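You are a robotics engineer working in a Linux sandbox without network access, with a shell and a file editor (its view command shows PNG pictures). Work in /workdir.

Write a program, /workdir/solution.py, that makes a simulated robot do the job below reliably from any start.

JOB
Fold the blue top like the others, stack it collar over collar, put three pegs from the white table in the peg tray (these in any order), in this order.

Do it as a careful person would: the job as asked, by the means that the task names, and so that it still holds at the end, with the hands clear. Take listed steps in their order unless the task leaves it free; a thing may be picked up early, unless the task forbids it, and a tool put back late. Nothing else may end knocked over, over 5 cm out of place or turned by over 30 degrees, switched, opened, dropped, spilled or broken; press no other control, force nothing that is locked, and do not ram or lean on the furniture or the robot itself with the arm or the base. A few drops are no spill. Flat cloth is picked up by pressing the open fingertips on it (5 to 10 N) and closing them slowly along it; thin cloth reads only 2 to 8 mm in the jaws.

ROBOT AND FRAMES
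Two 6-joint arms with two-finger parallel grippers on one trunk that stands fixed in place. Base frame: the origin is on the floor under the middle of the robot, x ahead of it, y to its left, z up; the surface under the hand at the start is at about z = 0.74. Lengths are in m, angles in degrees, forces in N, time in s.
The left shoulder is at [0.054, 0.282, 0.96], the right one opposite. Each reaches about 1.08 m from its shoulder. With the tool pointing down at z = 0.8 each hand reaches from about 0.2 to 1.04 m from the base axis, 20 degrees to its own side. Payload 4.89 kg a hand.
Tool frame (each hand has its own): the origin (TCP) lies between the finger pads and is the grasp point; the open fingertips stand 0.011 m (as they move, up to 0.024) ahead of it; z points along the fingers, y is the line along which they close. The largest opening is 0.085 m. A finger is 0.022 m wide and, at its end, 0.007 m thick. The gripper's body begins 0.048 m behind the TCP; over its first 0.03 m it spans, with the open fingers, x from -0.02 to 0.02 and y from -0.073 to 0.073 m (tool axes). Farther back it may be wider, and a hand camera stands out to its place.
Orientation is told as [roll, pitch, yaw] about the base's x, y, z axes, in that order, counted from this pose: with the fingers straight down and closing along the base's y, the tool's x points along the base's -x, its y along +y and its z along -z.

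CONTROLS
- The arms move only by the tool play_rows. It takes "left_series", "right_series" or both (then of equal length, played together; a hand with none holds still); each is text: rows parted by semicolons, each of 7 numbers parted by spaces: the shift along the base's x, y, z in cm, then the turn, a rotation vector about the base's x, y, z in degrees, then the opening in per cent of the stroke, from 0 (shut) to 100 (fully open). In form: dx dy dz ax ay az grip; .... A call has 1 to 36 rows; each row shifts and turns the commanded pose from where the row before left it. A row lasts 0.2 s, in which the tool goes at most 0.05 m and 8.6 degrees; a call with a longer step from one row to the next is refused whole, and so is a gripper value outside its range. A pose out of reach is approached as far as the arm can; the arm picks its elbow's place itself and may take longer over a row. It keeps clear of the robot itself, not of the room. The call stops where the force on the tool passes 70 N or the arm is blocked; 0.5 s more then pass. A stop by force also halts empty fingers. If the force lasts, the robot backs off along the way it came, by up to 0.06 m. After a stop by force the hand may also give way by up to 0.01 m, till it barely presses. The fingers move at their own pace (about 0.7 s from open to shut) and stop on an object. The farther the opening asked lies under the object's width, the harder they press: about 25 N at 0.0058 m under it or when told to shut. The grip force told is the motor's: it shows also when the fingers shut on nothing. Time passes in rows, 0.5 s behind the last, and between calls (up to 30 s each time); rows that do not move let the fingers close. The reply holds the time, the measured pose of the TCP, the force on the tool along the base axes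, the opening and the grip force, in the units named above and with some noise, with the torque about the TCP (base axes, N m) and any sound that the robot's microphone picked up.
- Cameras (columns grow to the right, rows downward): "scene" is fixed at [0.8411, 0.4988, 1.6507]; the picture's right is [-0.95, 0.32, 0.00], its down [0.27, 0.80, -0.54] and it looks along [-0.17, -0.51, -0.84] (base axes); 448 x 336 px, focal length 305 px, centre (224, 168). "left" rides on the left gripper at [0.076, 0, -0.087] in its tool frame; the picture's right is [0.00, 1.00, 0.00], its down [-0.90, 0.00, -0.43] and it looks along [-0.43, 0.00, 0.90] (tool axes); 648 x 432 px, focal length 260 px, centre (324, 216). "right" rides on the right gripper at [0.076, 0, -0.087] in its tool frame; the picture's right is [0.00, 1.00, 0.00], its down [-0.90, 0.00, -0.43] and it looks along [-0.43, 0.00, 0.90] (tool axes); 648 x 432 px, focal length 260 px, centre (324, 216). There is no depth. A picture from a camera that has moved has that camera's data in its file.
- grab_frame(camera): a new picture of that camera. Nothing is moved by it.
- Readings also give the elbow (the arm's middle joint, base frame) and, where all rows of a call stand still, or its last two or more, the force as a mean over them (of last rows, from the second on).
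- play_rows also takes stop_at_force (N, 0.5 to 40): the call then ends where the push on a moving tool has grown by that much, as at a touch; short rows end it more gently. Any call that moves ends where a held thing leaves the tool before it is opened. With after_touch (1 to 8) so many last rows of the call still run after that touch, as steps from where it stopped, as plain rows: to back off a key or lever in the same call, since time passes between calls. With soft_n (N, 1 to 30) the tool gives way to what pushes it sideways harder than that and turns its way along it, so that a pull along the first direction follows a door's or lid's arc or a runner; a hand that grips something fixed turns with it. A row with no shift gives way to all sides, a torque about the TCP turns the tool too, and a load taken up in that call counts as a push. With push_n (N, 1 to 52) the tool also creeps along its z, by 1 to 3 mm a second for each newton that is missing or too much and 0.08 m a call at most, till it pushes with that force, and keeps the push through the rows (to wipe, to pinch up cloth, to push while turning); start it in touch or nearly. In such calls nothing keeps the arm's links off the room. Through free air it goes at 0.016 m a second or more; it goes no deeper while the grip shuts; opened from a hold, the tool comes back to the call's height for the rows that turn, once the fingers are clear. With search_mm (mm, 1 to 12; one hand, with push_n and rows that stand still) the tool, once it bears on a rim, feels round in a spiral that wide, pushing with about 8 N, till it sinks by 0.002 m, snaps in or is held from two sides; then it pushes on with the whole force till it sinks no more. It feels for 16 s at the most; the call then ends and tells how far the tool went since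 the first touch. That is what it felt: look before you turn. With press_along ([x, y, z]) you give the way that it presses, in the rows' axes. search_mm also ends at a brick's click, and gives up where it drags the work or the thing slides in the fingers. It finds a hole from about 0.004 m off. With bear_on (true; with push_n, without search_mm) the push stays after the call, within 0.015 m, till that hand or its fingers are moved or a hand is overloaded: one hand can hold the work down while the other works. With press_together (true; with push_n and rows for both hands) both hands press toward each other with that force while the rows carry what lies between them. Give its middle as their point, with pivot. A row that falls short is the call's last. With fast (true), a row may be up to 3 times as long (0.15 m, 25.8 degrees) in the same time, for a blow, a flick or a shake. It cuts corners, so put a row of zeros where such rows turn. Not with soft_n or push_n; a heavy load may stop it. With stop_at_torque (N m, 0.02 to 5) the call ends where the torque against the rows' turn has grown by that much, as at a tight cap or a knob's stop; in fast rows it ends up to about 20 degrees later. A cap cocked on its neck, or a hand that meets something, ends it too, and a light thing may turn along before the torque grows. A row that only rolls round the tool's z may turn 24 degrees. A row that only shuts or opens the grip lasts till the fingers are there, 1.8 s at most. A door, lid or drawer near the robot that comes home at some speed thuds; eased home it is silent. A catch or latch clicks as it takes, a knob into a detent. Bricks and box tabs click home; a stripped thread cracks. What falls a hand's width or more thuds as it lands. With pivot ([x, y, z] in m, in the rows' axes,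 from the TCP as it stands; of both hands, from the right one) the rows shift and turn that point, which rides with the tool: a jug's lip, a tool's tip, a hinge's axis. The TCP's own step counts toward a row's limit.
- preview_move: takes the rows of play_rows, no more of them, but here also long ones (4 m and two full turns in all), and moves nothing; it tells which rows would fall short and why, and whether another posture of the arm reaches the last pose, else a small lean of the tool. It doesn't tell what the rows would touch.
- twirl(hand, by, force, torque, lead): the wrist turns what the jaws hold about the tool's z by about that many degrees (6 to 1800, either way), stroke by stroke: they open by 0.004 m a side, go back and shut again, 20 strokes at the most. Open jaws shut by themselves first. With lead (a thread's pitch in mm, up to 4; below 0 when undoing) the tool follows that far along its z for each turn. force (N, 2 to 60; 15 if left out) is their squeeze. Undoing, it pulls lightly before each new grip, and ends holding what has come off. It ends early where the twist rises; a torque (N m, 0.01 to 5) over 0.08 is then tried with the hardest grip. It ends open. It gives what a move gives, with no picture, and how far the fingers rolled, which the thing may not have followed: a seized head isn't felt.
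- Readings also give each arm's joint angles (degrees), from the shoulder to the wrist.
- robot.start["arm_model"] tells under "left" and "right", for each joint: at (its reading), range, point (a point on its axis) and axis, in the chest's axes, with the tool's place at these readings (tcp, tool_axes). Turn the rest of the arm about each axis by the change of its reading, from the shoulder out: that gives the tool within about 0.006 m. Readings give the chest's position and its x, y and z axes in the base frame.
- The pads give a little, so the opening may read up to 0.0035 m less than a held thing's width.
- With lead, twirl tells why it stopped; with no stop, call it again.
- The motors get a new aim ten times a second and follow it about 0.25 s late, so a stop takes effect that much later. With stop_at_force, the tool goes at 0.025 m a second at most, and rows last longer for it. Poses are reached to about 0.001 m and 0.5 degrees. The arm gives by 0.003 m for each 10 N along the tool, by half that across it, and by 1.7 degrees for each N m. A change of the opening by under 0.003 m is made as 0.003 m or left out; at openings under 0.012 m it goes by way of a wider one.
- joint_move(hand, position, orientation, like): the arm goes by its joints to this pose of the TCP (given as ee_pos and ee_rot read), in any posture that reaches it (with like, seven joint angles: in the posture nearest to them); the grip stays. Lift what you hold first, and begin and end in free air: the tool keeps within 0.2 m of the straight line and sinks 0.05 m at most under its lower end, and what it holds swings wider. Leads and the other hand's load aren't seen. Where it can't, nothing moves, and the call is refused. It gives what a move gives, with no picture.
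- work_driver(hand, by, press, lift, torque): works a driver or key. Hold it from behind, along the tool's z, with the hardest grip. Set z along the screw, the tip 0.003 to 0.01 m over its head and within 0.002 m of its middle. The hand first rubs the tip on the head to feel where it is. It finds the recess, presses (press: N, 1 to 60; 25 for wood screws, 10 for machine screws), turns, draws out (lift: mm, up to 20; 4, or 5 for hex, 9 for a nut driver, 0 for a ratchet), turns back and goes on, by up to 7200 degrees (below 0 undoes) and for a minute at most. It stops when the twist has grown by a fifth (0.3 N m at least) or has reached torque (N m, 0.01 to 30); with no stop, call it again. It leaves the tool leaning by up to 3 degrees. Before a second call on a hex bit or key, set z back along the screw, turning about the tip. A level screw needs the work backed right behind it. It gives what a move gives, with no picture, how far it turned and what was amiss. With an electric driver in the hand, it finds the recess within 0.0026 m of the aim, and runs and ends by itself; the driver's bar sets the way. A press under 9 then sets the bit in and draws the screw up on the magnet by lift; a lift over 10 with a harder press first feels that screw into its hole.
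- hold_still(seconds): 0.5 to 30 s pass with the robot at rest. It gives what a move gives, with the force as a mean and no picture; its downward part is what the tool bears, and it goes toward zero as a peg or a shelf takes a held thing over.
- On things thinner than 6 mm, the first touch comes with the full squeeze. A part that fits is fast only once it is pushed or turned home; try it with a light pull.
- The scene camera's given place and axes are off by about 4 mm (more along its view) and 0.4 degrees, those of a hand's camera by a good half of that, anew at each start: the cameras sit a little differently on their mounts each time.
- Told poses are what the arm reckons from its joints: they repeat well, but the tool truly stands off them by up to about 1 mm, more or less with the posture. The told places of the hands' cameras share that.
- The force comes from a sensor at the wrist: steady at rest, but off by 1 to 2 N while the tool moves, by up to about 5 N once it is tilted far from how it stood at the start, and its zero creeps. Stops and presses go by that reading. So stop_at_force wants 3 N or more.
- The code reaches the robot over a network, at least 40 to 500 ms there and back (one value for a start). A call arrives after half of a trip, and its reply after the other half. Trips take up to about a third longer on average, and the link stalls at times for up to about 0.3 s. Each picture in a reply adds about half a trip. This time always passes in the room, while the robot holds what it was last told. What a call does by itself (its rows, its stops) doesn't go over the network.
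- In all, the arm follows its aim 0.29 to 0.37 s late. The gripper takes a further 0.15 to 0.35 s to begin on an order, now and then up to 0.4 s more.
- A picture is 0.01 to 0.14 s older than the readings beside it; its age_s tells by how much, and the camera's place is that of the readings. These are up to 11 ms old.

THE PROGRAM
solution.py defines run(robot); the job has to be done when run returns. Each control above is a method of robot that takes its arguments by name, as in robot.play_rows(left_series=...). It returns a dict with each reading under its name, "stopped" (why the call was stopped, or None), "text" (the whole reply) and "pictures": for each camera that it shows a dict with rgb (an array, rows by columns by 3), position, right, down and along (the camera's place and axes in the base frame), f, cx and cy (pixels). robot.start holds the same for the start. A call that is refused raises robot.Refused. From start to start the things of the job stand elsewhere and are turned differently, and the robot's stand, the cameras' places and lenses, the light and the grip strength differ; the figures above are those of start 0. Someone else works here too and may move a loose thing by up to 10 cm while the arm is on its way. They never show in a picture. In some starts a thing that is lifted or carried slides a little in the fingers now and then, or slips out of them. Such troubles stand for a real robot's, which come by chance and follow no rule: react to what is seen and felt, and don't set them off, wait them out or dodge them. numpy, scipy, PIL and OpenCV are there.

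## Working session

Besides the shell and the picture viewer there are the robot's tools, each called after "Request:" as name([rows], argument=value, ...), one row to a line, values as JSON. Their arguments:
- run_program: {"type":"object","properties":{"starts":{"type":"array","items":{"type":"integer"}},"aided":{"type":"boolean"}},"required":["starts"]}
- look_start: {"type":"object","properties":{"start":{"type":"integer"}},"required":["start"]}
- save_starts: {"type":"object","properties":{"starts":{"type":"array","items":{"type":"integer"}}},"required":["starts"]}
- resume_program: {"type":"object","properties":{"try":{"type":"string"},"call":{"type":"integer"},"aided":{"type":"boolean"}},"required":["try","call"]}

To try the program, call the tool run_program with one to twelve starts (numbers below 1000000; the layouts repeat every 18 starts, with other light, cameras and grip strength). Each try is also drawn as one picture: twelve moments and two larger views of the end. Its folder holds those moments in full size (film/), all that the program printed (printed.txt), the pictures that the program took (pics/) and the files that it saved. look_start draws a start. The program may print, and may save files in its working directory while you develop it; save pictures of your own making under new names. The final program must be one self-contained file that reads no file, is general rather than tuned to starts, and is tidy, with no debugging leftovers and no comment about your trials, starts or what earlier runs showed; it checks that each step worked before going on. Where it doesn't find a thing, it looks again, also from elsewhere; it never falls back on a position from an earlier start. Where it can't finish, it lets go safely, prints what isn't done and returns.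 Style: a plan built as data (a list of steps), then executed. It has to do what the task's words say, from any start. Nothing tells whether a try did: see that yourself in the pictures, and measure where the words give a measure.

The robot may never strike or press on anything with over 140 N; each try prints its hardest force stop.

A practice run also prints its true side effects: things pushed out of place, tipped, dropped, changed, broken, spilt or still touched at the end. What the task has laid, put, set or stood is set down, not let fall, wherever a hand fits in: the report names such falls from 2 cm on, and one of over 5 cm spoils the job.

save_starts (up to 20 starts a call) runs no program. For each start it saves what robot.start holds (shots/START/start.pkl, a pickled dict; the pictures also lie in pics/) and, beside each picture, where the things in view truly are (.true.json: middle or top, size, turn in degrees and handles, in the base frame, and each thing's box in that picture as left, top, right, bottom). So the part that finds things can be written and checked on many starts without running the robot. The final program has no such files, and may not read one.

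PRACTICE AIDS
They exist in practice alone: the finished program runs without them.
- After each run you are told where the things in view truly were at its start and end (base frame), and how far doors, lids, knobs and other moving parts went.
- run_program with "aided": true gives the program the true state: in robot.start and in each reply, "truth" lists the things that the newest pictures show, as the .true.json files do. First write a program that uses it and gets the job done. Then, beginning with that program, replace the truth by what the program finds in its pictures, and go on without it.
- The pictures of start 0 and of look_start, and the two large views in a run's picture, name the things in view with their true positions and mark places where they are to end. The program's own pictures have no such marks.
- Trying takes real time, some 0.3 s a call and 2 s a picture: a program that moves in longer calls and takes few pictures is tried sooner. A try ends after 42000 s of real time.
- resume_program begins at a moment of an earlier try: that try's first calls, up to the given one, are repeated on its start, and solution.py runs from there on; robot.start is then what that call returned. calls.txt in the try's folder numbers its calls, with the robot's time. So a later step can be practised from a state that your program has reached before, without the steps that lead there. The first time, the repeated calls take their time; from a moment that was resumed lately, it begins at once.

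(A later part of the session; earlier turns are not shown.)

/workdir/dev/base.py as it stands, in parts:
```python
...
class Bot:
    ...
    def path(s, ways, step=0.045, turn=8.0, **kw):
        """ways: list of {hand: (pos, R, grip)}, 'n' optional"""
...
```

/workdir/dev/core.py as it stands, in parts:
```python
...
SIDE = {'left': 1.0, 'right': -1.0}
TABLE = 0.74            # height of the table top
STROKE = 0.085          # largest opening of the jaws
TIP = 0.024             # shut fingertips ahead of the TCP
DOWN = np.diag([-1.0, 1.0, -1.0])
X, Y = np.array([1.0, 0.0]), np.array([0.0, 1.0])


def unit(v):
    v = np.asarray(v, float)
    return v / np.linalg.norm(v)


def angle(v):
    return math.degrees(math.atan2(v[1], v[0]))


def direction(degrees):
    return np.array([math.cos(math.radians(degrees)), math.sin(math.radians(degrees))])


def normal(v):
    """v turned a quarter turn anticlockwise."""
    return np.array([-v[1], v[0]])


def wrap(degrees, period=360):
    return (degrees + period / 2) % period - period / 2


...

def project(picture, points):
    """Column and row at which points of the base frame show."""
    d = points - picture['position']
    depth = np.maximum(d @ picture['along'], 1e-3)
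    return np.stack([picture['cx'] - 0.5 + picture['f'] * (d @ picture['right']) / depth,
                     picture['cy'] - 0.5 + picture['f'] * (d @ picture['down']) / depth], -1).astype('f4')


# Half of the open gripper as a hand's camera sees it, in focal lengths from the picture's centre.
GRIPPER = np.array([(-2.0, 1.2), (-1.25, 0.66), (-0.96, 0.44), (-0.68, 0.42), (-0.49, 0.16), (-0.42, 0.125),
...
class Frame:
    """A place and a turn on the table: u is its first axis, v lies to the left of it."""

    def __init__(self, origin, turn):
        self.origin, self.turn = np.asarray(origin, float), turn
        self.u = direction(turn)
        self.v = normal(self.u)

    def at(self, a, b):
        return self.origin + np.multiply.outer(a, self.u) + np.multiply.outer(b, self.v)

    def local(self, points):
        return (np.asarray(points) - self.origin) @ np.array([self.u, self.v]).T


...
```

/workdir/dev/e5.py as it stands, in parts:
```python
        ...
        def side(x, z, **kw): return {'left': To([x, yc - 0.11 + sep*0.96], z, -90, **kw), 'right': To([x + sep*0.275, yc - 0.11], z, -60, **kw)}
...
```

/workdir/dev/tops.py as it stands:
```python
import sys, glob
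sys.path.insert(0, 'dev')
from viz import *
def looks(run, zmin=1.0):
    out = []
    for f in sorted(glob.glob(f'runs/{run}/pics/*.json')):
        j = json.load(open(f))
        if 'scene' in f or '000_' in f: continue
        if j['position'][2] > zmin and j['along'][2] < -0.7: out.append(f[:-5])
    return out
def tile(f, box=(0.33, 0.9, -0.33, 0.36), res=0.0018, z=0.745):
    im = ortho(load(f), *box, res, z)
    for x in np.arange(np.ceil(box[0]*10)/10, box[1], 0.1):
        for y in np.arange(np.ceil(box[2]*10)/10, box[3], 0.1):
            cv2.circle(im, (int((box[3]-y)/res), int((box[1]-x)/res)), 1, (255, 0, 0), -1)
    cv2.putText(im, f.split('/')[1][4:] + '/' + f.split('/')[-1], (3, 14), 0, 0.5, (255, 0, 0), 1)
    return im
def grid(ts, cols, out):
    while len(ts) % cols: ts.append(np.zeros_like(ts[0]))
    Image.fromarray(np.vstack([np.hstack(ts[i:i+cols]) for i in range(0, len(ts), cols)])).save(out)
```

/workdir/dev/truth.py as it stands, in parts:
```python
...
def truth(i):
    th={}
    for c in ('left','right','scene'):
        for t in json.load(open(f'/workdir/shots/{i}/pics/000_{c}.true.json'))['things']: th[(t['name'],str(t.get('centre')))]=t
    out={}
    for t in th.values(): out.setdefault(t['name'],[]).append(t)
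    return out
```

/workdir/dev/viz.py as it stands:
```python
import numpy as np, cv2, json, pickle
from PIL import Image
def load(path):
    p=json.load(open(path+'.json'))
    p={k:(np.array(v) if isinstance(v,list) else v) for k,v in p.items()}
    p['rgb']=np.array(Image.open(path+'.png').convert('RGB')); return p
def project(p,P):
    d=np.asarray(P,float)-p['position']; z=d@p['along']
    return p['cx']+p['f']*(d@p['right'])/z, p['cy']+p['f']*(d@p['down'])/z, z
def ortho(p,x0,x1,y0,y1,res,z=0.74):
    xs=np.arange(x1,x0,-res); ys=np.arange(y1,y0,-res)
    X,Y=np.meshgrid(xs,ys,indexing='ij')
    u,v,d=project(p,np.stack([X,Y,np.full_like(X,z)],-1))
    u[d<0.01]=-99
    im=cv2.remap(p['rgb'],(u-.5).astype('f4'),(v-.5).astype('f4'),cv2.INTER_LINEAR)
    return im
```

View /tmp/s.png

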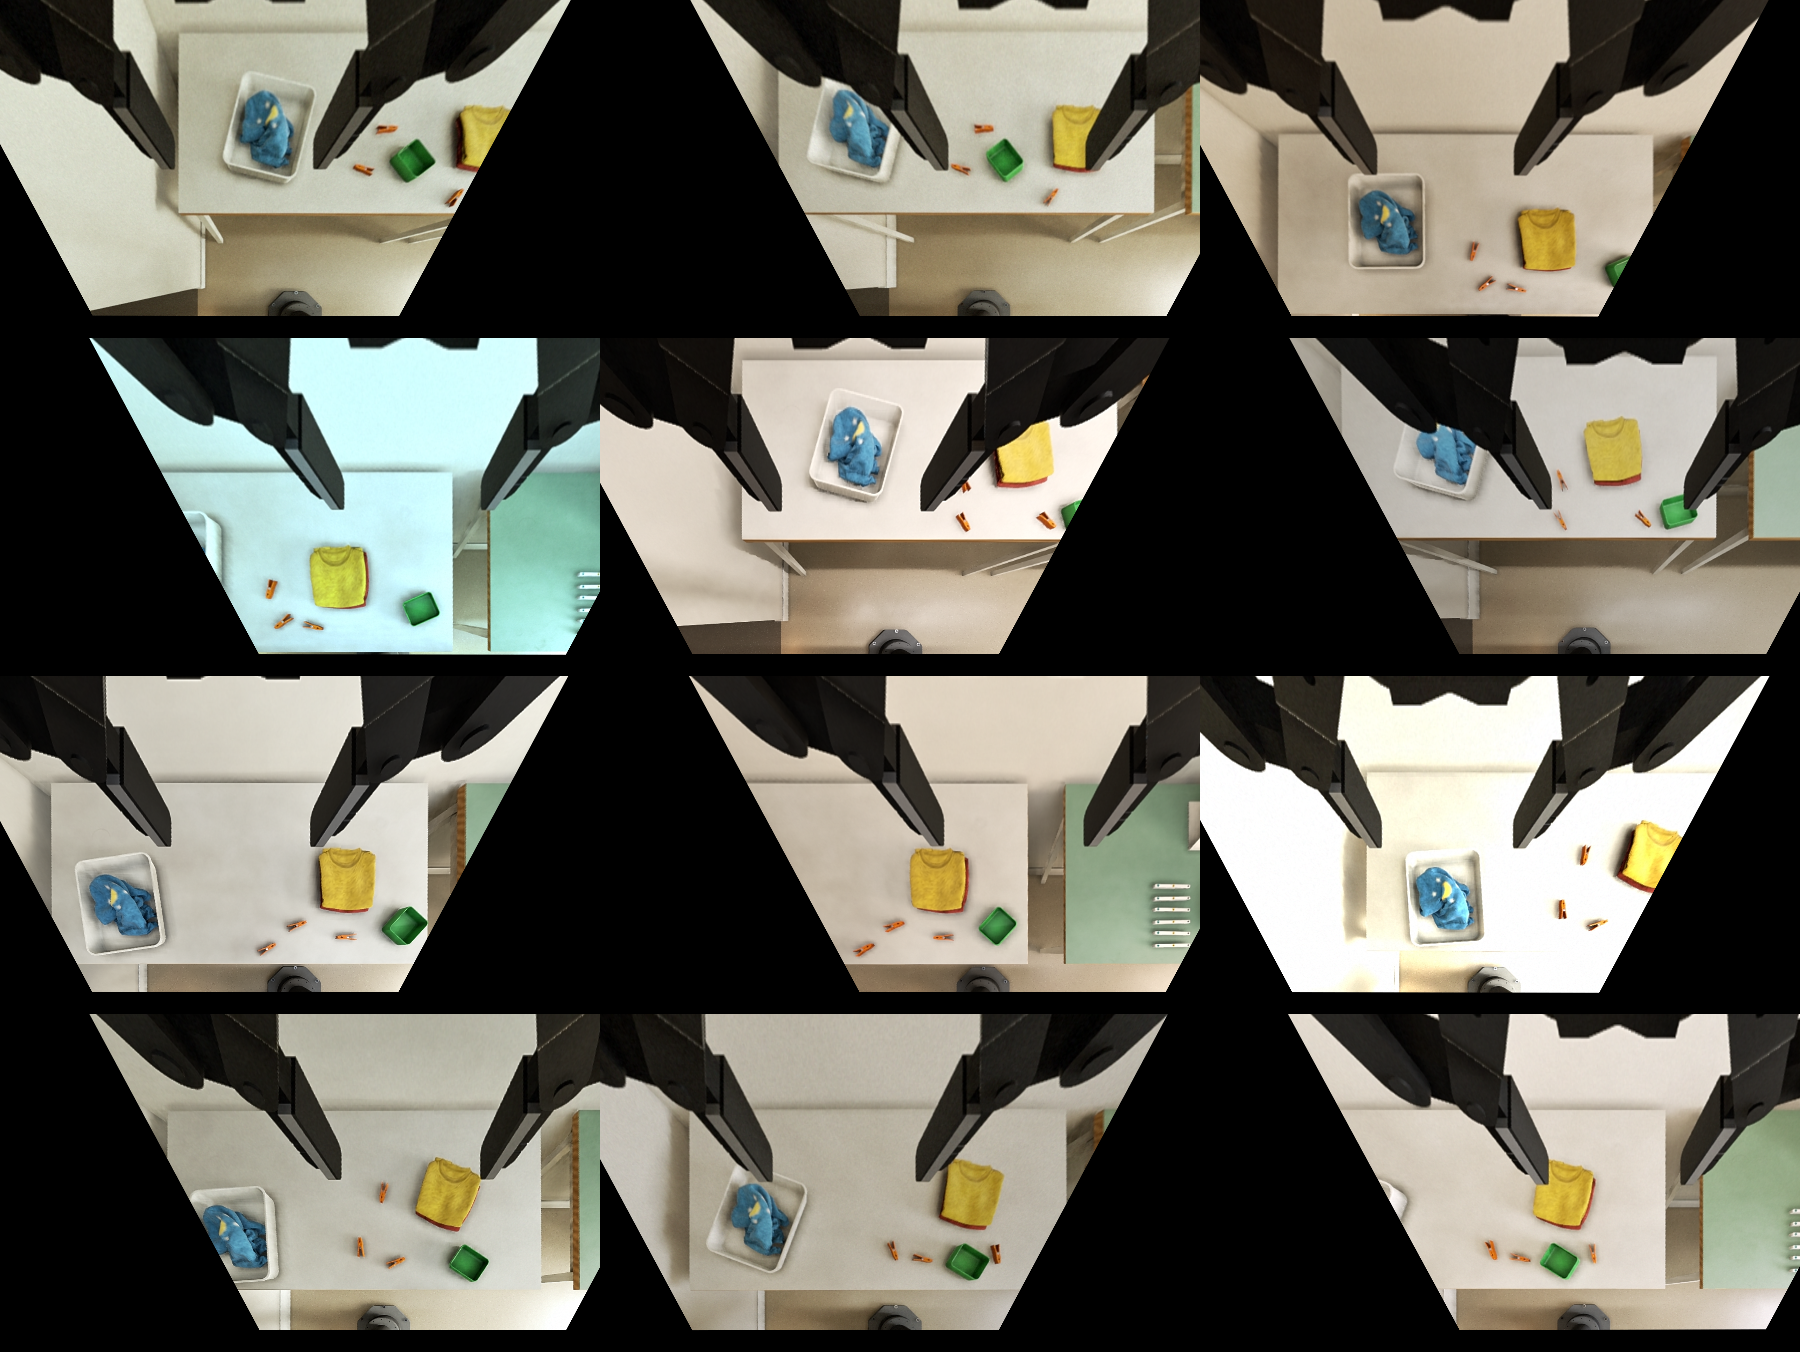

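```bash
cd /workdir; mkdir -p src; python3 - <<'E'
s=open('dev/core.py').read()
a=s[:s.index('def project(picture')]
open('src/a_arms.py','w').write(a.rstrip()+'\n')
E
cat > src/b_vision.py <<'E'


# ---------------------------------------------------------------- seeing

class Frame:
    """A place and a turn on the table: u is its first axis, v lies to the left of it."""

    def __init__(self, origin, turn):
        self.origin, self.turn = np.asarray(origin, float), turn
        self.u = direction(turn)
        self.v = normal(self.u)

    def at(self, a, b):
        return self.origin + np.multiply.outer(a, self.u) + np.multiply.outer(b, self.v)

    def local(self, points):
        return (np.asarray(points) - self.origin) @ np.array([self.u, self.v]).T

    def outside(self, points, size):
        """Distance of points from a rectangle of this size round the origin, negative within."""
        beyond = np.abs(self.local(points)) - np.asarray(size) / 2
        return np.linalg.norm(np.maximum(beyond, 0), axis=-1) + np.minimum(beyond.max(-1), 0)


def rectangle(size):
    """Closed anticlockwise outline."""
    return np.array([(1, -1), (1, 1), (-1, 1), (-1, -1), (1, -1)]) * np.asarray(size) / 2


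def along_outline(corners, spacing=0.008):
    """Evenly spread points of an outline, and the way to the left at each."""
    ends = np.asarray(corners, float)
    parts = [np.linspace(a, b, max(2, int(np.linalg.norm(b - a) / spacing)), endpoint=False) for a, b in zip(ends, ends[1:])]
    points = np.vstack(parts)
    return points, np.array([unit(normal(d)) for d in np.gradient(points, axis=0)])


CELL = 0.002
GRID = np.stack(np.meshgrid(np.arange(0.1, 1.45, CELL), np.arange(-1.0, 1.4, CELL), indexing='ij'), -1).astype('f4')

# Half of the open gripper as a hand's camera sees it, in focal lengths from the picture's centre.
GRIPPER = np.array([(-2.0, 1.2), (-1.25, 0.66), (-0.96, 0.44), (-0.68, 0.42), (-0.49, 0.16), (-0.42, 0.125),
                    (-0.305, 0.14), (-0.305, 0.29), (-0.41, 0.52), (-0.42, 0.66)])


def sample(image, points):
    """Values of an image on GRID at points of the table."""
    cells = np.moveaxis((np.asarray(points) - GRID[0, 0]) / CELL, -1, 0)
    return ndimage.map_coordinates(image, cells, order=1, mode='nearest')


def unhidden(picture):
    """Pixels of a hand's picture that its gripper leaves free."""
    outline = np.vstack([GRIPPER, GRIPPER[::-1] * [-1, 1]])
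    if not picture.get('jaws_open', True):
        outline = cv2.convexHull(outline.astype('f4'))[:, 0]
    outline = outline * picture['f'] + [picture['cx'], picture['cy']]
    return cv2.fillPoly(np.ones(picture['rgb'].shape[:2], 'f4'), [outline.astype('i4')], 0)


def top_view(picture, z):
    """The white-balanced picture laid on the level plane at height z, and where it is in view."""
    axes = np.array([picture['right'], picture['down'], picture['along']])
    rays = GRID @ axes[:, :2].T.astype('f4') + (axes @ ([0, 0, z] - np.asarray(picture['position']))).astype('f4')
    pixels = picture['f'] * rays[..., :2] / np.maximum(rays[..., 2:], 1e-3) + [picture['cx'] - 0.5, picture['cy'] - 0.5]
    pixels = pixels.astype('f4')
    rgb = cv2.GaussianBlur(picture['rgb'].astype('f4'), (0, 0), 0.7)
    some = rgb[::4, ::4].reshape(-1, 3)
    order = np.argsort(some.sum(1))
    white = np.median(some[order[int(0.6 * len(order)):int(0.9 * len(order))]], axis=0)
    seen = cv2.remap(unhidden(picture), pixels, None, cv2.INTER_LINEAR) > 0.99
    return cv2.remap(rgb / white, pixels, None, cv2.INTER_LINEAR), seen


def excess(a, b):
    return (a - b) / (a + b + 0.1)


# For each colour a measure that is about 0 on the table and about 1 on the thing.
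def blue(r, g, b):
    return np.minimum(excess(b, r), 3 * excess(b, g) + 0.25) / 0.31


def yellow(r, g, b):
    return np.minimum(excess(g, b) / 0.44, (0.2 - np.abs(excess(r, g) - 0.04)) / 0.12)


def green(r, g, b):
    return np.minimum(excess(g, r) / 0.35, excess(g, b) / 0.27)


def orange(r, g, b):
    return np.minimum(excess(r, g) / 0.22, excess(r, b) / 0.5)


def colour_map(pictures, colour, z):
    """How far each cell of GRID has the colour (0 to 1), the nearest camera counting most, and where it was seen."""
    total, weight = np.zeros(GRID.shape[:2]), np.zeros(GRID.shape[:2])
    for picture in pictures:
        rgb, seen = top_view(picture, z)
        level = colour(*cv2.split(rgb))
        strong = seen & (level > 0.55)
        if strong.sum() > 1500:
            around = seen & ~strong & (cv2.blur(strong.astype('f4'), (25, 25)) > 0.01)
            low, high = np.median(level[around]), np.median(level[strong])
            level = (level - low) / (high - low)
        trust = seen / (0.1 ** 2 + ((GRID - picture['position'][:2]) ** 2).sum(-1)) ** 2
        total += trust * np.clip(level, -2, 1)
        weight += trust
    return total / np.maximum(weight, 1e-9), weight > 0


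class Shape:
    """Silhouette of the largest patch of a colour on a level plane."""

    def __init__(self, pictures, colour, z, within=True):
        level, self.seen = colour_map(pictures, colour, z)
        labels, _ = ndimage.label((level > 0.4) & within)
        patch = (labels == 1 + np.argmax(np.bincount(labels.ravel(), minlength=2)[1:])).astype('u1')
        rims = cv2.findContours(patch, cv2.RETR_EXTERNAL, cv2.CHAIN_APPROX_NONE)[0]
        filled = cv2.drawContours(patch, rims, -1, 1, cv2.FILLED)
        self.mask = filled > 0
        self.points = GRID[self.mask].astype(float)
        self.area = len(self.points) * CELL ** 2
        self.marks = GRID[self.mask & (level < -0.4)]
        self.rim = rims[0][:, 0, ::-1] * CELL + GRID[0, 0] if rims else np.zeros((0, 2))
        self.depth = (cv2.distanceTransform(filled, cv2.DIST_L2, 5) - cv2.distanceTransform(1 - filled, cv2.DIST_L2, 5)) * CELL

    def inside(self, points):
        """Distance from the outline, positive within."""
        return sample(self.depth, np.atleast_2d(points))

    def whole(self):
        """Whether all of the outline was in view."""
        return self.area > 0 and self.seen[self.depth > -0.006].all()

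    def extreme(self, way, near=None, radius=0.05):
        """The point of the outline (within radius of near) that stands out farthest along way."""
        rim = self.rim
        if near is not None:
            distance = np.linalg.norm(rim - near, axis=1)
            rim = rim[distance < max(radius, distance.min() + 0.02)]
        score = rim @ unit(way)
        best = rim[score > score.max() - 0.003]
        return best[np.argmin(np.linalg.norm(best - best.mean(0), axis=1))]

    def inward(self, point):
        """The way into the shape from a point of its outline."""
        return unit(self.points[np.linalg.norm(self.points - point, axis=1) < 0.035].mean(0) - point)

    def fit(self, outline, turns):
        """Best place for an outline that has the shape to its left: (frame, share of it that fits)."""
        points, inward = along_outline(outline)
        middle = points.mean(0)
        probes = np.vstack([points + 0.008 * inward, points - 0.008 * inward]) - middle
        wanted = np.repeat([0.008, -0.008], len(points))

        def misses(turn, places):
            return np.abs(self.inside(places[:, None] + Frame((0, 0), turn).at(*probes.T)) - wanted)

        def cost(turn, places):
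            return np.minimum(misses(turn, places), 0.025).mean(1)

        low, high = self.rim.min(0), self.rim.max(0) + 0.001
        places = np.mgrid[low[0]:high[0]:0.016, low[1]:high[1]:0.016].reshape(2, -1).T
        coarse = []
        for turn in turns:
            costs = cost(turn, places)
            coarse.append((costs.min(), turn, *places[costs.argmin()]))
        frame = polish(cost, [c[1:] for c in sorted(coarse)[:3]])
        share = (misses(frame.turn, frame.origin[None]) < 0.012).mean()
        return Frame(frame.at(*-middle), frame.turn), share

    def box(self, along):
        """Frame of the smallest rectangle round the shape, its first axis nearest to along, and its size."""
        corners = cv2.boxPoints(cv2.minAreaRect(self.rim.astype('f4')))
        turn = angle(along) + wrap(angle(corners[1] - corners[0]) - angle(along), 90)
        local = Frame((0, 0), turn).local(self.points)
        low, high = np.percentile(local, [1, 99], axis=0)
        return Frame(Frame((0, 0), turn).at(*(low + high) / 2), turn), (high - low) / 0.98


def polish(cost, guesses):
    """The frame of least cost(turn, places) near the guesses (turn, x, y)."""
    fits = [minimize(lambda q: cost(q[0] * 300, q[None, 1:])[0], [turn / 300, x, y], method='Nelder-Mead',
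                     options={'initial_simplex': [turn / 300, x, y] + np.eye(4, 3) * 0.006, 'xatol': 3e-4, 'fatol': 1})
            for turn, x, y in guesses]
    best = min(fits, key=lambda f: f.fun).x
    return Frame(best[1:], best[0] * 300)


def find_table(pictures, things):
    """The table's near edge (x) and left end (y): the straight edges that enclose the given points."""
    low, high = np.min(things, axis=0), np.max(things, axis=0)
    views = [top_view(picture, TABLE) for picture in pictures]
    found = []
    for axis in (0, 1):
        places, across = (GRID[:, 0, 0], GRID[0, :, 1]) if axis == 0 else (GRID[0, :, 1], GRID[:, 0, 0])
        first, last = (low[1], high[1]) if axis == 0 else (found[0], found[0] + TABLE_SIZE[0])
        band = (across > first) & (across < last)
        strength = np.zeros(len(places))
        for rgb, seen in views:
            rgb, seen = np.moveaxis(rgb, axis, 0)[:, band], np.moveaxis(seen, axis, 0)[:, band]
            steps = np.abs(cv2.blur(np.roll(rgb, 2, 0) - np.roll(rgb, -2, 0), (15, 1))).sum(-1)
            valid = np.roll(seen, 3, 0) & np.roll(seen, -3, 0)
            rows = valid.sum(1) > 60
            line = np.nanmedian(np.where(valid, steps, np.nan)[rows], axis=1)
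            strength[rows] = np.maximum(strength[rows], np.log1p(line / 0.03))
        score = np.sqrt(strength) + np.sqrt(np.interp(places + TABLE_SIZE[axis], places, strength))
        score[(places > low[axis] - 0.04) | (places + TABLE_SIZE[axis] < high[axis] + 0.1)] = -1
        found.append(float(places[score.argmax()]))
    return found[0], found[1] + TABLE_SIZE[1]


def find_basket(pictures, near, turns=range(-90, 90, 3)):
    """Frame of the basket, from the bright line of its rim; u runs along its long side."""
    points, inward = along_outline(rectangle(BASKET_SIZE - 0.008), 0.02)
    straight = (np.abs(points) < BASKET_SIZE / 2 - 0.035).any(1)
    points, inward = points[straight], inward[straight] * 0.008
    views = [top_view(picture, BASKET_RIM) for picture in pictures]
    greys = [np.where(seen, np.log(rgb.mean(-1) + 0.05), np.nan) for rgb, seen in views]

    def cost(turn, places):
        spots = [places[:, None] + Frame((0, 0), turn).at(*(points + k * inward).T) for k in (0, 1, -1)]
        ridges = [2 * on - inner - outer for on, inner, outer in ([sample(grey, s) for s in spots] for grey in greys)]
        return -np.tanh(np.nan_to_num(ridges) / 0.15).mean((0, 2))

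    places = near + np.mgrid[-0.06:0.061:0.005, -0.06:0.061:0.005].reshape(2, -1).T
    coarse = []
    for turn in turns:
        costs = cost(turn, places)
        coarse.append((costs.min(), turn, *places[costs.argmin()]))
    return polish(cost, [c[1:] for c in sorted(coarse)[:3]])


def find_pile(pictures, within=True):
    """Frame of the pile, u pointing to the end with the collar, or None."""
    top = Shape(pictures, yellow, PILE_TOP - 0.006, within)
    if top.area < 0.5 * FOLDED_SIZE.prod():
        return None
    frame, _ = top.fit(rectangle(FOLDED_SIZE), range(-90, 90, 10))
    rgb, seen = top_view(min(pictures, key=lambda p: np.linalg.norm(p['position'][:2] - frame.origin)), PILE_TOP)
    grey = cv2.GaussianBlur(rgb.mean(-1), (0, 0), 1)
    lines = np.where(seen, cv2.GaussianBlur(grey, (0, 0), 5) / np.maximum(grey, 0.01), 1)
    a, b = np.mgrid[0.04:0.1:CELL, -0.05:0.05:CELL]
    darkest = [sample(lines, frame.at(end * a, b)).max(0).mean() for end in (1, -1)]
    return frame if darkest[0] > darkest[1] else Frame(frame.origin, wrap(frame.turn + 180))


def find_tray(pictures, within=True):
    """Frame of the peg tray, u along its long side, or None."""
    tray = Shape(pictures, green, TRAY_RIM - 0.002, within)
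    if tray.area < 0.4 * TRAY_SIZE.prod():
        return None
    return tray.fit(rectangle(TRAY_SIZE), range(-90, 90, 10))[0]


def find_pegs(pictures, within):
    """Frames of the pegs that lie within the given cells, u along their length."""
    level, _ = colour_map(pictures, orange, TABLE + 0.011)
    mask = (level > 0.4) & within
    labels, count = ndimage.label(cv2.dilate(mask.astype('u1'), np.ones((5, 5))))
    pegs = []
    for label in range(1, count + 1):
        points = GRID[mask & (labels == label)].astype(float)
        if len(points) < 60:
            continue
        turn = angle(np.linalg.svd(points - points.mean(0), full_matrices=False)[2][0])
        low, high = np.percentile(Frame((0, 0), turn).local(points), [2, 98], axis=0)
        if 0.045 < (high - low)[0] < 0.105 and 0.008 < (high - low)[1] < 0.045:
            pegs.append(Frame(Frame((0, 0), turn).at(*(low + high) / 2), turn))
    return pegs
E
python3 - <<'E'
s=open('/workdir/src/a_arms.py').read()
s=s.replace("""TABLE = 0.74            # height of the table top
""","""TABLE = 0.74            # height of the table top
TABLE_SIZE = np.array([0.72, 1.5])
BASKET_SIZE, BASKET_RIM = np.array([0.34, 0.27]), TABLE + 0.055
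TRAY_SIZE, TRAY_RIM = np.array([0.12, 0.10]), TABLE + 0.04
FOLDED_SIZE, PILE_TOP = np.array([0.244, 0.215]), TABLE + 0.041
""")
open('/workdir/src/a_arms.py','w').write(s)
E
cat src/a_arms.py src/b_vision.py > /tmp/lib.py; cat > /tmp/t1.py <<'E'
import sys,glob,json,time; sys.path[:0]=['/workdir/dev','/tmp']
from viz import load; from truth import EDGE
from lib import *
for i in range(18):
    d=glob.glob(f'/workdir/runs/01[12]_start{i}')[0]; th={}
    for t in json.load(open(d+'/truth.json')):
        if 'centre' in t: th.setdefault(t['name'],{})[str(t['centre'])]=t
    P=[load(f'{d}/pics/{n}') for n in ('002_left','003_right')]; t0=time.time()
    heap=Shape(P,blue,0.78).points.mean(0); pile=find_pile(P); tray=find_tray(P)
    e,yl=find_table(P,[heap,pile.origin,tray.origin]); b=find_basket(P,heap)
    on=(GRID[...,0]>e+0.012)&(GRID[...,0]<e+.71)&(GRID[...,1]<yl)&(GRID[...,1]>yl-1.5)&(pile.outside(GRID,FOLDED_SIZE)>0.025)
    pegs=find_pegs(P,on)
    def err(f,name,off=0,per=180):
        t=min([t for t in th[name].values() if name[0]!='f' or t['centre'][2]>0.76],key=lambda t:np.linalg.norm(f.origin-t['centre'][:2])); return '%s %3.0f' % (((f.origin-t['centre'][:2])*1000).round().astype(int), wrap(f.turn-t['yaw']-off,per))
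    print(i,'e %.3f (%.2f) yl %.3f'%(e,EDGE[i],yl),'basket',err(b,'wash basket'),'pile',err(pile,'folded pyjama top',90,360),'tray',err(tray,'peg tray'),'pegs',[err(p,'peg',90) for p in pegs],'%.1fs'%(time.time()-t0))
E
python3 /tmp/t1.py
```

```text
Traceback (most recent call last):
  File "/tmp/t1.py", line 15, in <module>
    print(i,'e %.3f (%.2f) yl %.3f'%(e,EDGE[i],yl),'basket',err(b,'wash basket'),'pile',err(pile,'folded pyjama top',90,360),'tray',err(tray,'peg tray'),'pegs',[err(p,'peg',90) for p in pegs],'%.1fs'%(time.time()-t0))
                                                            ~~~^^^^^^^^^^^^^^^^^
  File "/tmp/t1.py", line 14, in err
    t=min([t for t in th[name].values() if name[0]!='f' or t['centre'][2]>0.76],key=lambda t:np.linalg.norm(f.origin-t['centre'][:2])); return '%s %3.0f' % (((f.origin-t['centre'][:2])*1000).round().astype(int), wrap(f.turn-t['yaw']-off,per))
                      ~~^^^^^^
KeyError: 'wash basket'
```

```bash
cd /workdir; cat > dev/truth.py <<'E'
import json, glob, numpy as np
EDGE=[.60,.33,.20,.25,.30,.55,.21,.20,.29,.35,.24,.60,.35,.35,.64,.30,.40,.55]
def truth(i):
    i%=18; L=[]
    for f in glob.glob(f'/workdir/shots/{i}/pics/000_*.true.json'): L+=json.load(open(f))['things']
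    for f in glob.glob(f'/workdir/runs/01[12]_start{i}/truth.json'): L+=json.load(open(f))
    out={}
    for t in {(t['name'],str(t['centre'])):t for t in L if 'centre' in t}.values(): out.setdefault(t['name'],[]).append(t)
    return out
E
sed -i 's/^from viz import load; from truth import EDGE/from viz import load; from truth import EDGE, truth/; /for t in json.load/d; /if .centre. in t: th/d; s/th={}/th=truth(i)/; s/th\[name\].values()/th.get(name,[dict(centre=[0,0,1],yaw=0)])/' /tmp/t1.py; python3 /tmp/t1.py
```

```text
0 e 0.600 (0.60) yl 0.686 basket [-2 -3]   0 pile [ 876 -522]   0 tray [-6 -5]  -1 pegs ['[ 2 -2]  -5', '[ 0 -1]   3', '[ 0 -2]   3'] 2.6s
1 e 0.346 (0.33) yl 0.738 basket [ -2 -10]  -1 pile [-13 -20] -88 tray [-2  1]   0 pegs ['[-2  0]  -1', '[-2  0]   1', '[-4  0]  -1'] 1.9s
2 e 0.198 (0.20) yl 1.090 basket [ -9 -12]   0 pile [ 1 -7]   6 tray [-2 -1]   0 pegs ['[3 0]   0', '[-1 -3]   0', '[-3 -1]   2'] 2.1s
3 e 0.250 (0.25) yl 0.938 basket [ 5 -3]  -0 pile [ 2 -4]   5 tray [-1  2]  -0 pegs ['[-1  3]   0', '[4 2]   1', '[1 2]  -1'] 1.8s
4 e 0.300 (0.30) yl 1.138 basket [591 778]  10 pile [ -8 -20] -88 tray [0 0]   0 pegs ['[1 2]  -0', '[ 1 -1]   2', '[3 0]  -2'] 2.1sTraceback (most recent call last):
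  File "/tmp/t1.py", line 8, in <module>
    e,yl=find_table(P,[heap,pile.origin,tray.origin]); b=find_basket(P,heap)
                                        ^^^^^^^^^^^
AttributeError: 'NoneType' object has no attribute 'origin'
```

```bash
cd /workdir; grep -n "lay4\|sleeve\|0.2375\|0.475\|1.13" dev/e3.py dev/e4.py | cut -c1-260 | head -30; sed -n 60,108p dev/e3.py | cut -c1-250
```

```text
dev/e3.py:56:        b.path([both(0.72, 1.22, d, None, 90), both(0.9, 1.2, d + 0.005), both(0.9, 1.17, d + 0.005), both(0.55, 0.86, d), both(0.42, 0.775, d)]); b.log('lay4')
dev/e3.py:72:        def do_sleeves():
dev/e3.py:78:            look('sleeves')
dev/e3.py:79:        for f in ([do_hem, do_sleeves] if HEMFIRST else [do_sleeves, do_hem]): f()
dev/e4.py:25:        go(tag, {h: pre.get(h, [To(z=0.9)]) + [To([0.62, yc + SIDE[h]*0.19], 1.13, -90*SIDE[h], (0, 0), 0.085)] for h in HANDS})
dev/e4.py:79:        go('diag', {'left': comb('left', A.xy('left'), 0.756, -X) + [To([0.62, yc+0.06], 1.13, -90, jaws=0.085)]})
dev/e4.py:86:            go('lay4', seq(mid, side(0.85, 1.26), side(0.85, 1.245, rows=2), side(0.46, 0.82, lean=(0, 0)), side(0.385, 0.757)))
dev/e4.py:89:            go('lay4', seq(mid, side(0.44, 1.26, -1), side(0.44, 1.245, -1, rows=2), side(0.84, 0.82, -1, lean=(0, 0)), side(0.91, 0.757, -1)))
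        u = unit(oc[:2].mean(0) - nk); v = np.array([-u[1], u[0]])
        hem = dict(zip(('left', 'right'), sorted(oc[:2], key=lambda p: -p[1]))); pts = {'left': pl, 'right': pr}
        F = 0.095
        def fold(h, e, part=1.0):
            s = SIDE[h]; p = b.pos(h)[:2]; lat = (e - nk) @ v*s; land = 2*F - lat + 0.018; now = (p - nk) @ v*s
            q = p + v*s*(land - now); r = (now - land)/2; print('fold', h, lat, now, land)
            return [W(h, p + (q-p)*a, 0.768 + r*z) for a, z in ((0.2, 0.55), (0.5, 0.8), (0.8, 0.55), (1, 0.12))] + [W(h, q, 0.775, 45), W(h, q, 0.776), W(h, q, 0.776+0.001), W(h, q, 0.85)]
        def do_hem():
            e = {h: hem[h] - u*0.03 for h in SIDE}
            pinch({h: (e[h], -v*SIDE[h]) for h in SIDE})
            for h in SIDE: b.path([{h: w} for w in fold(h, e[h])] + [{h: W(h, e[h] + v*SIDE[h]*0.05, 0.88)}])
            look('hem')
        def do_sleeves():
            e = {}
            for h in SIDE:
                dd = v*SIDE[h]*0.9 + u*0.43; q = pts[h][(pts[h] - nk) @ u < 0.22]; sc = q @ dd; m = q[sc > sc.max() - 0.02].mean(0); e[h] = m + unit(dd)*0.01
            pinch({h: (e[h], -v*SIDE[h]) for h in SIDE})
            for h in SIDE: b.path([{h: w} for w in fold(h, e[h])] + [{h: W(h, e[h], 0.88)}])
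            look('sleeves')
        for f in ([do_hem, do_sleeves] if HEMFIRST else [do_sleeves, do_hem]): f()
        t = b.truth(); nk = np.array(t['neck'][:2]); hm = np.array(t['own_corners'])[:2, :2].mean(0); L = (hm - nk) @ u; print('L', L)
        pinch({h: (nk + v*SIDE[h]*0.082 + u*0.003, u) for h in SIDE})
        def two(a, z, g=None): return {h: W(h, nk + u*a + v*SIDE[h]*0.082, z, g) for h in SIDE}
        t, pl, pr = look('half', [two(0.07, 0.87), two(0.22, 0.94), two(L - 0.1, 0.87), two(L - 0.01, 0.785), dict(two(L - 0.01, 0.787, 50), n=3), two(L - 0.01, 0.9)])
        a = (pr - nk) @ u; s = (pr - nk) @ v; a0, a1 = np.percentile(a, [1, 99]); s0, s1 = np.percentile(s, [1, 99]); print('bundle', a1-a0, s1-s0)
        C = np.array([0.72, -0.38]); pu = vec(-21); pv = vec(69); h = 'right'; rot = -21 - ang(u)
        b.go('left', P([0.5, 0.35], 1.1))
        if TR == 'a':
            pinch({h: (nk + u*a0 + v*(s0+s1)/2, u)}, w=0.06); y = yaw[h]
            way = [W(h, nk + u*(a0+0.1) + v*(s0+s1)/2, 1.04), W(h, C + pu*0.15, 1.05, None, y+rot), W(h, C + pu*0.14, 1.02), W(h, C - pu*0.04, 0.86), W(h, C - pu*0.11, 0.812)]
            b.path([{h: w} for w in way[:2]]); b.pic('scene'); b.go('left', P([0.6, 0.1], 1.0), aim(-50, 50)); b.pic('left')
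            b.path([{h: w} for w in way[2:]] + [{h: W(h, C - pu*0.11, 0.814, 60), 'n': 3}, {h: W(h, C - pu*0.11, 0.95)}])
        elif TR == 'c':
            pinch({h: (nk + u*(a0+a1)/2 + v*s0, v)}, w=0.06); y = yaw[h]; p = b.pos(h)[:2]
            b.path([{h: w} for w in [W(h, p - v*0.01, 0.88), W(h, C + pv*0.12, 0.9, None, y+rot), W(h, C - pv*0.04, 0.87), W(h, C - pv*0.1, 0.812)]] + [{h: W(h, C - pv*0.1, 0.814, 60), 'n': 3}, {h: W(h, C - pv*0.1, 0.95)}])
        else:
            e = nk + u*a0 + v*(s0+s1)/2; T = 55; w = 0.06
            def S(xy, z, hd, tilt, w, g=None):
                R = aim(hd, tilt, 90); low = R[:, 2]*ext(w) + R[:, 1]*np.sign(-R[2, 1])*(w/2 + 0.007)
                return (P(xy, z) - low, R, g)
            hd = ang(u)
            b.path([{h: S(e - u*0.03, 0.83, hd, T, w, pct(w))}, {h: S(e - u*0.03, 0.742, hd, T, w)}]); b.log('low')
            b.path([{h: S(e - u*0.025, 0.7395, hd, T, w)}, {h: S(e + u*0.045, 0.7395, hd, T, w), 'step': 0.02}]); b.log('under'); b.pic(h)
            b.path([{h: S(e + u*0.045, 0.742, hd, T, 0.01, 0), 'n': 4}, {h: S(e + u*0.045, 0.744, hd, T, 0.01), 'n': 3}]); b.log('shut'); b.pic(h)
            b.path([{h: S(e + u*0.1, 1.02, hd, 35, 0.01)}, {h: S(C + pu*0.14, 1.03, -21, 35, 0.01)}]); b.pic('scene'); b.go('left', P([0.6, 0.1], 1.0), aim(-50, 50)); b.pic('left')
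            b.path([{h: S(C + pu*0.13, 0.99, -21, 35, 0.01)}, {h: S(C - pu*0.02, 0.84, -21, 50, 0.01)}, {h: S(C - pu*0.085, 0.785, -21, 60, 0.01)}, {h: S(C - pu*0.085, 0.784, -21, 60, 0.04, pct(0.04)), 'n': 4}, {h: S(C - pu*0.17, 0.783, -21, 60, 0.04
        b.go(h, P(C - pu*0.07, 1.05), ori(-21), 100); b.pic(h); show('end'); b.log('end')
    except Exception as e:
        import traceback; traceback.print_exc(); b.pic('scene')
```

```bash
cd /workdir; sed -n 1,12p dev/e3.py | cut -c1-250; sed -n 48,59p dev/e3.py | cut -c1-250; python3 - <<'E'
import sys; sys.path.insert(0,'dev')
from tops import *
ts=[]
for s in (1,19,37,55,73,91,109,127):
    L=[f for f in looks(f'006_start{s}') if 'right' in f][-6:]
    ts+=[tile(f,(0.3,0.95,-0.55,0.36),0.003) for f in L]+[np.zeros((217,304,3),'u1')]*(6-len(L))
ts=[cv2.resize(t,(304,217)) for t in ts]
grid(ts,6,'/tmp/s.png')
E
```

```text
FS = [352.2, 397.6, 310.4, 345.4, 311.3, 347.6, 392.6, 359.2, 286.5, 346.7, 329.0, 311.9]
def run(robot):
    b = Bot(robot); k = int(np.argmin([abs(f - robot.start['pictures']['scene']['f']) for f in FS]))
    OPEN = [0.045, 0.032, 0.058][k % 3]; FRAC = [0.5, 0.7][k % 2]; HEMFIRST = k % 4 >= 2; TR = 'abc'[(k//4) % 3]
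    print('variant', k, OPEN, FRAC, HEMFIRST, TR)
    yaw = {'left': 0, 'right': 0}
    def W(h, xy, z, g=None, y=None, tmin=0):
        if y is not None: yaw[h] = y
        return (P(xy, z), reach(h, P(xy, z), yaw[h], tmin), g)
    def show(tag):
        t = b.truth(); print(tag, t and (t['own_corners'], t['neck'], t['lies_open'], t['top_z'])); return t
    def pinch(spots, w=OPEN, zt=TZ, pre=()):
        b.path([{'left': W('left', [0.75, 0.24], 1.14), 'right': W('right', [0.75, -0.22], 1.14)}, {'left': W('left', [0.82, 0.26], 1.1, None, 0), 'right': W('right', [0.82, -0.21], 1.1, None, 0)},
                {'left': W('left', [0.48, 0.25], 0.83), 'right': W('right', [0.48, -0.21], 0.83)}, {'left': W('left', [0.41, 0.25], 0.78), 'right': W('right', [0.41, -0.21], 0.78)}]); b.log('lay3')
        t, pl, pr = look('diag', [{'left': (b.pos('left') + [0, 0, .005], None, 60), 'right': (b.pos('right') + [0, 0, .005], None, 60), 'n': 3}, {'left': (b.pos('left') + [0, 0, .1],), 'right': (b.pos('right') + [0, 0, .1],)}])
        oc = np.array(t['own_corners'])[:, :2]; nk = np.array(t['neck'][:2])
        sl, sr = sorted(oc[2:], key=lambda p: -p[1]); ax = unit(sl - sr); inw = np.array([-ax[1], ax[0]])
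        pinch({'left': (nk + FRAC*(sl-nk), inw), 'right': (nk + FRAC*(sr-nk), inw)})
        d = np.linalg.norm(b.pos('left') - b.pos('right'))/2; yc = 0.02; print('half span', d)
        def both(x, z, d, g=None, y=None): return {h: W(h, [x, yc + SIDE[h]*d], z, g, None if y is None else -SIDE[h]*y) for h in SIDE}
        b.path([both(0.72, 1.22, d, None, 90), both(0.9, 1.2, d + 0.005), both(0.9, 1.17, d + 0.005), both(0.55, 0.86, d), both(0.42, 0.775, d)]); b.log('lay4')
        t, pl, pr = look('flat', [dict(both(0.42, 0.78, d, 55), n=3), both(0.42, 0.88, d)])
        oc = np.array(t['own_corners'])[:, :2]; nk = np.array(t['neck'][:2])
        if t['lies_open'] < 0.75: return
```

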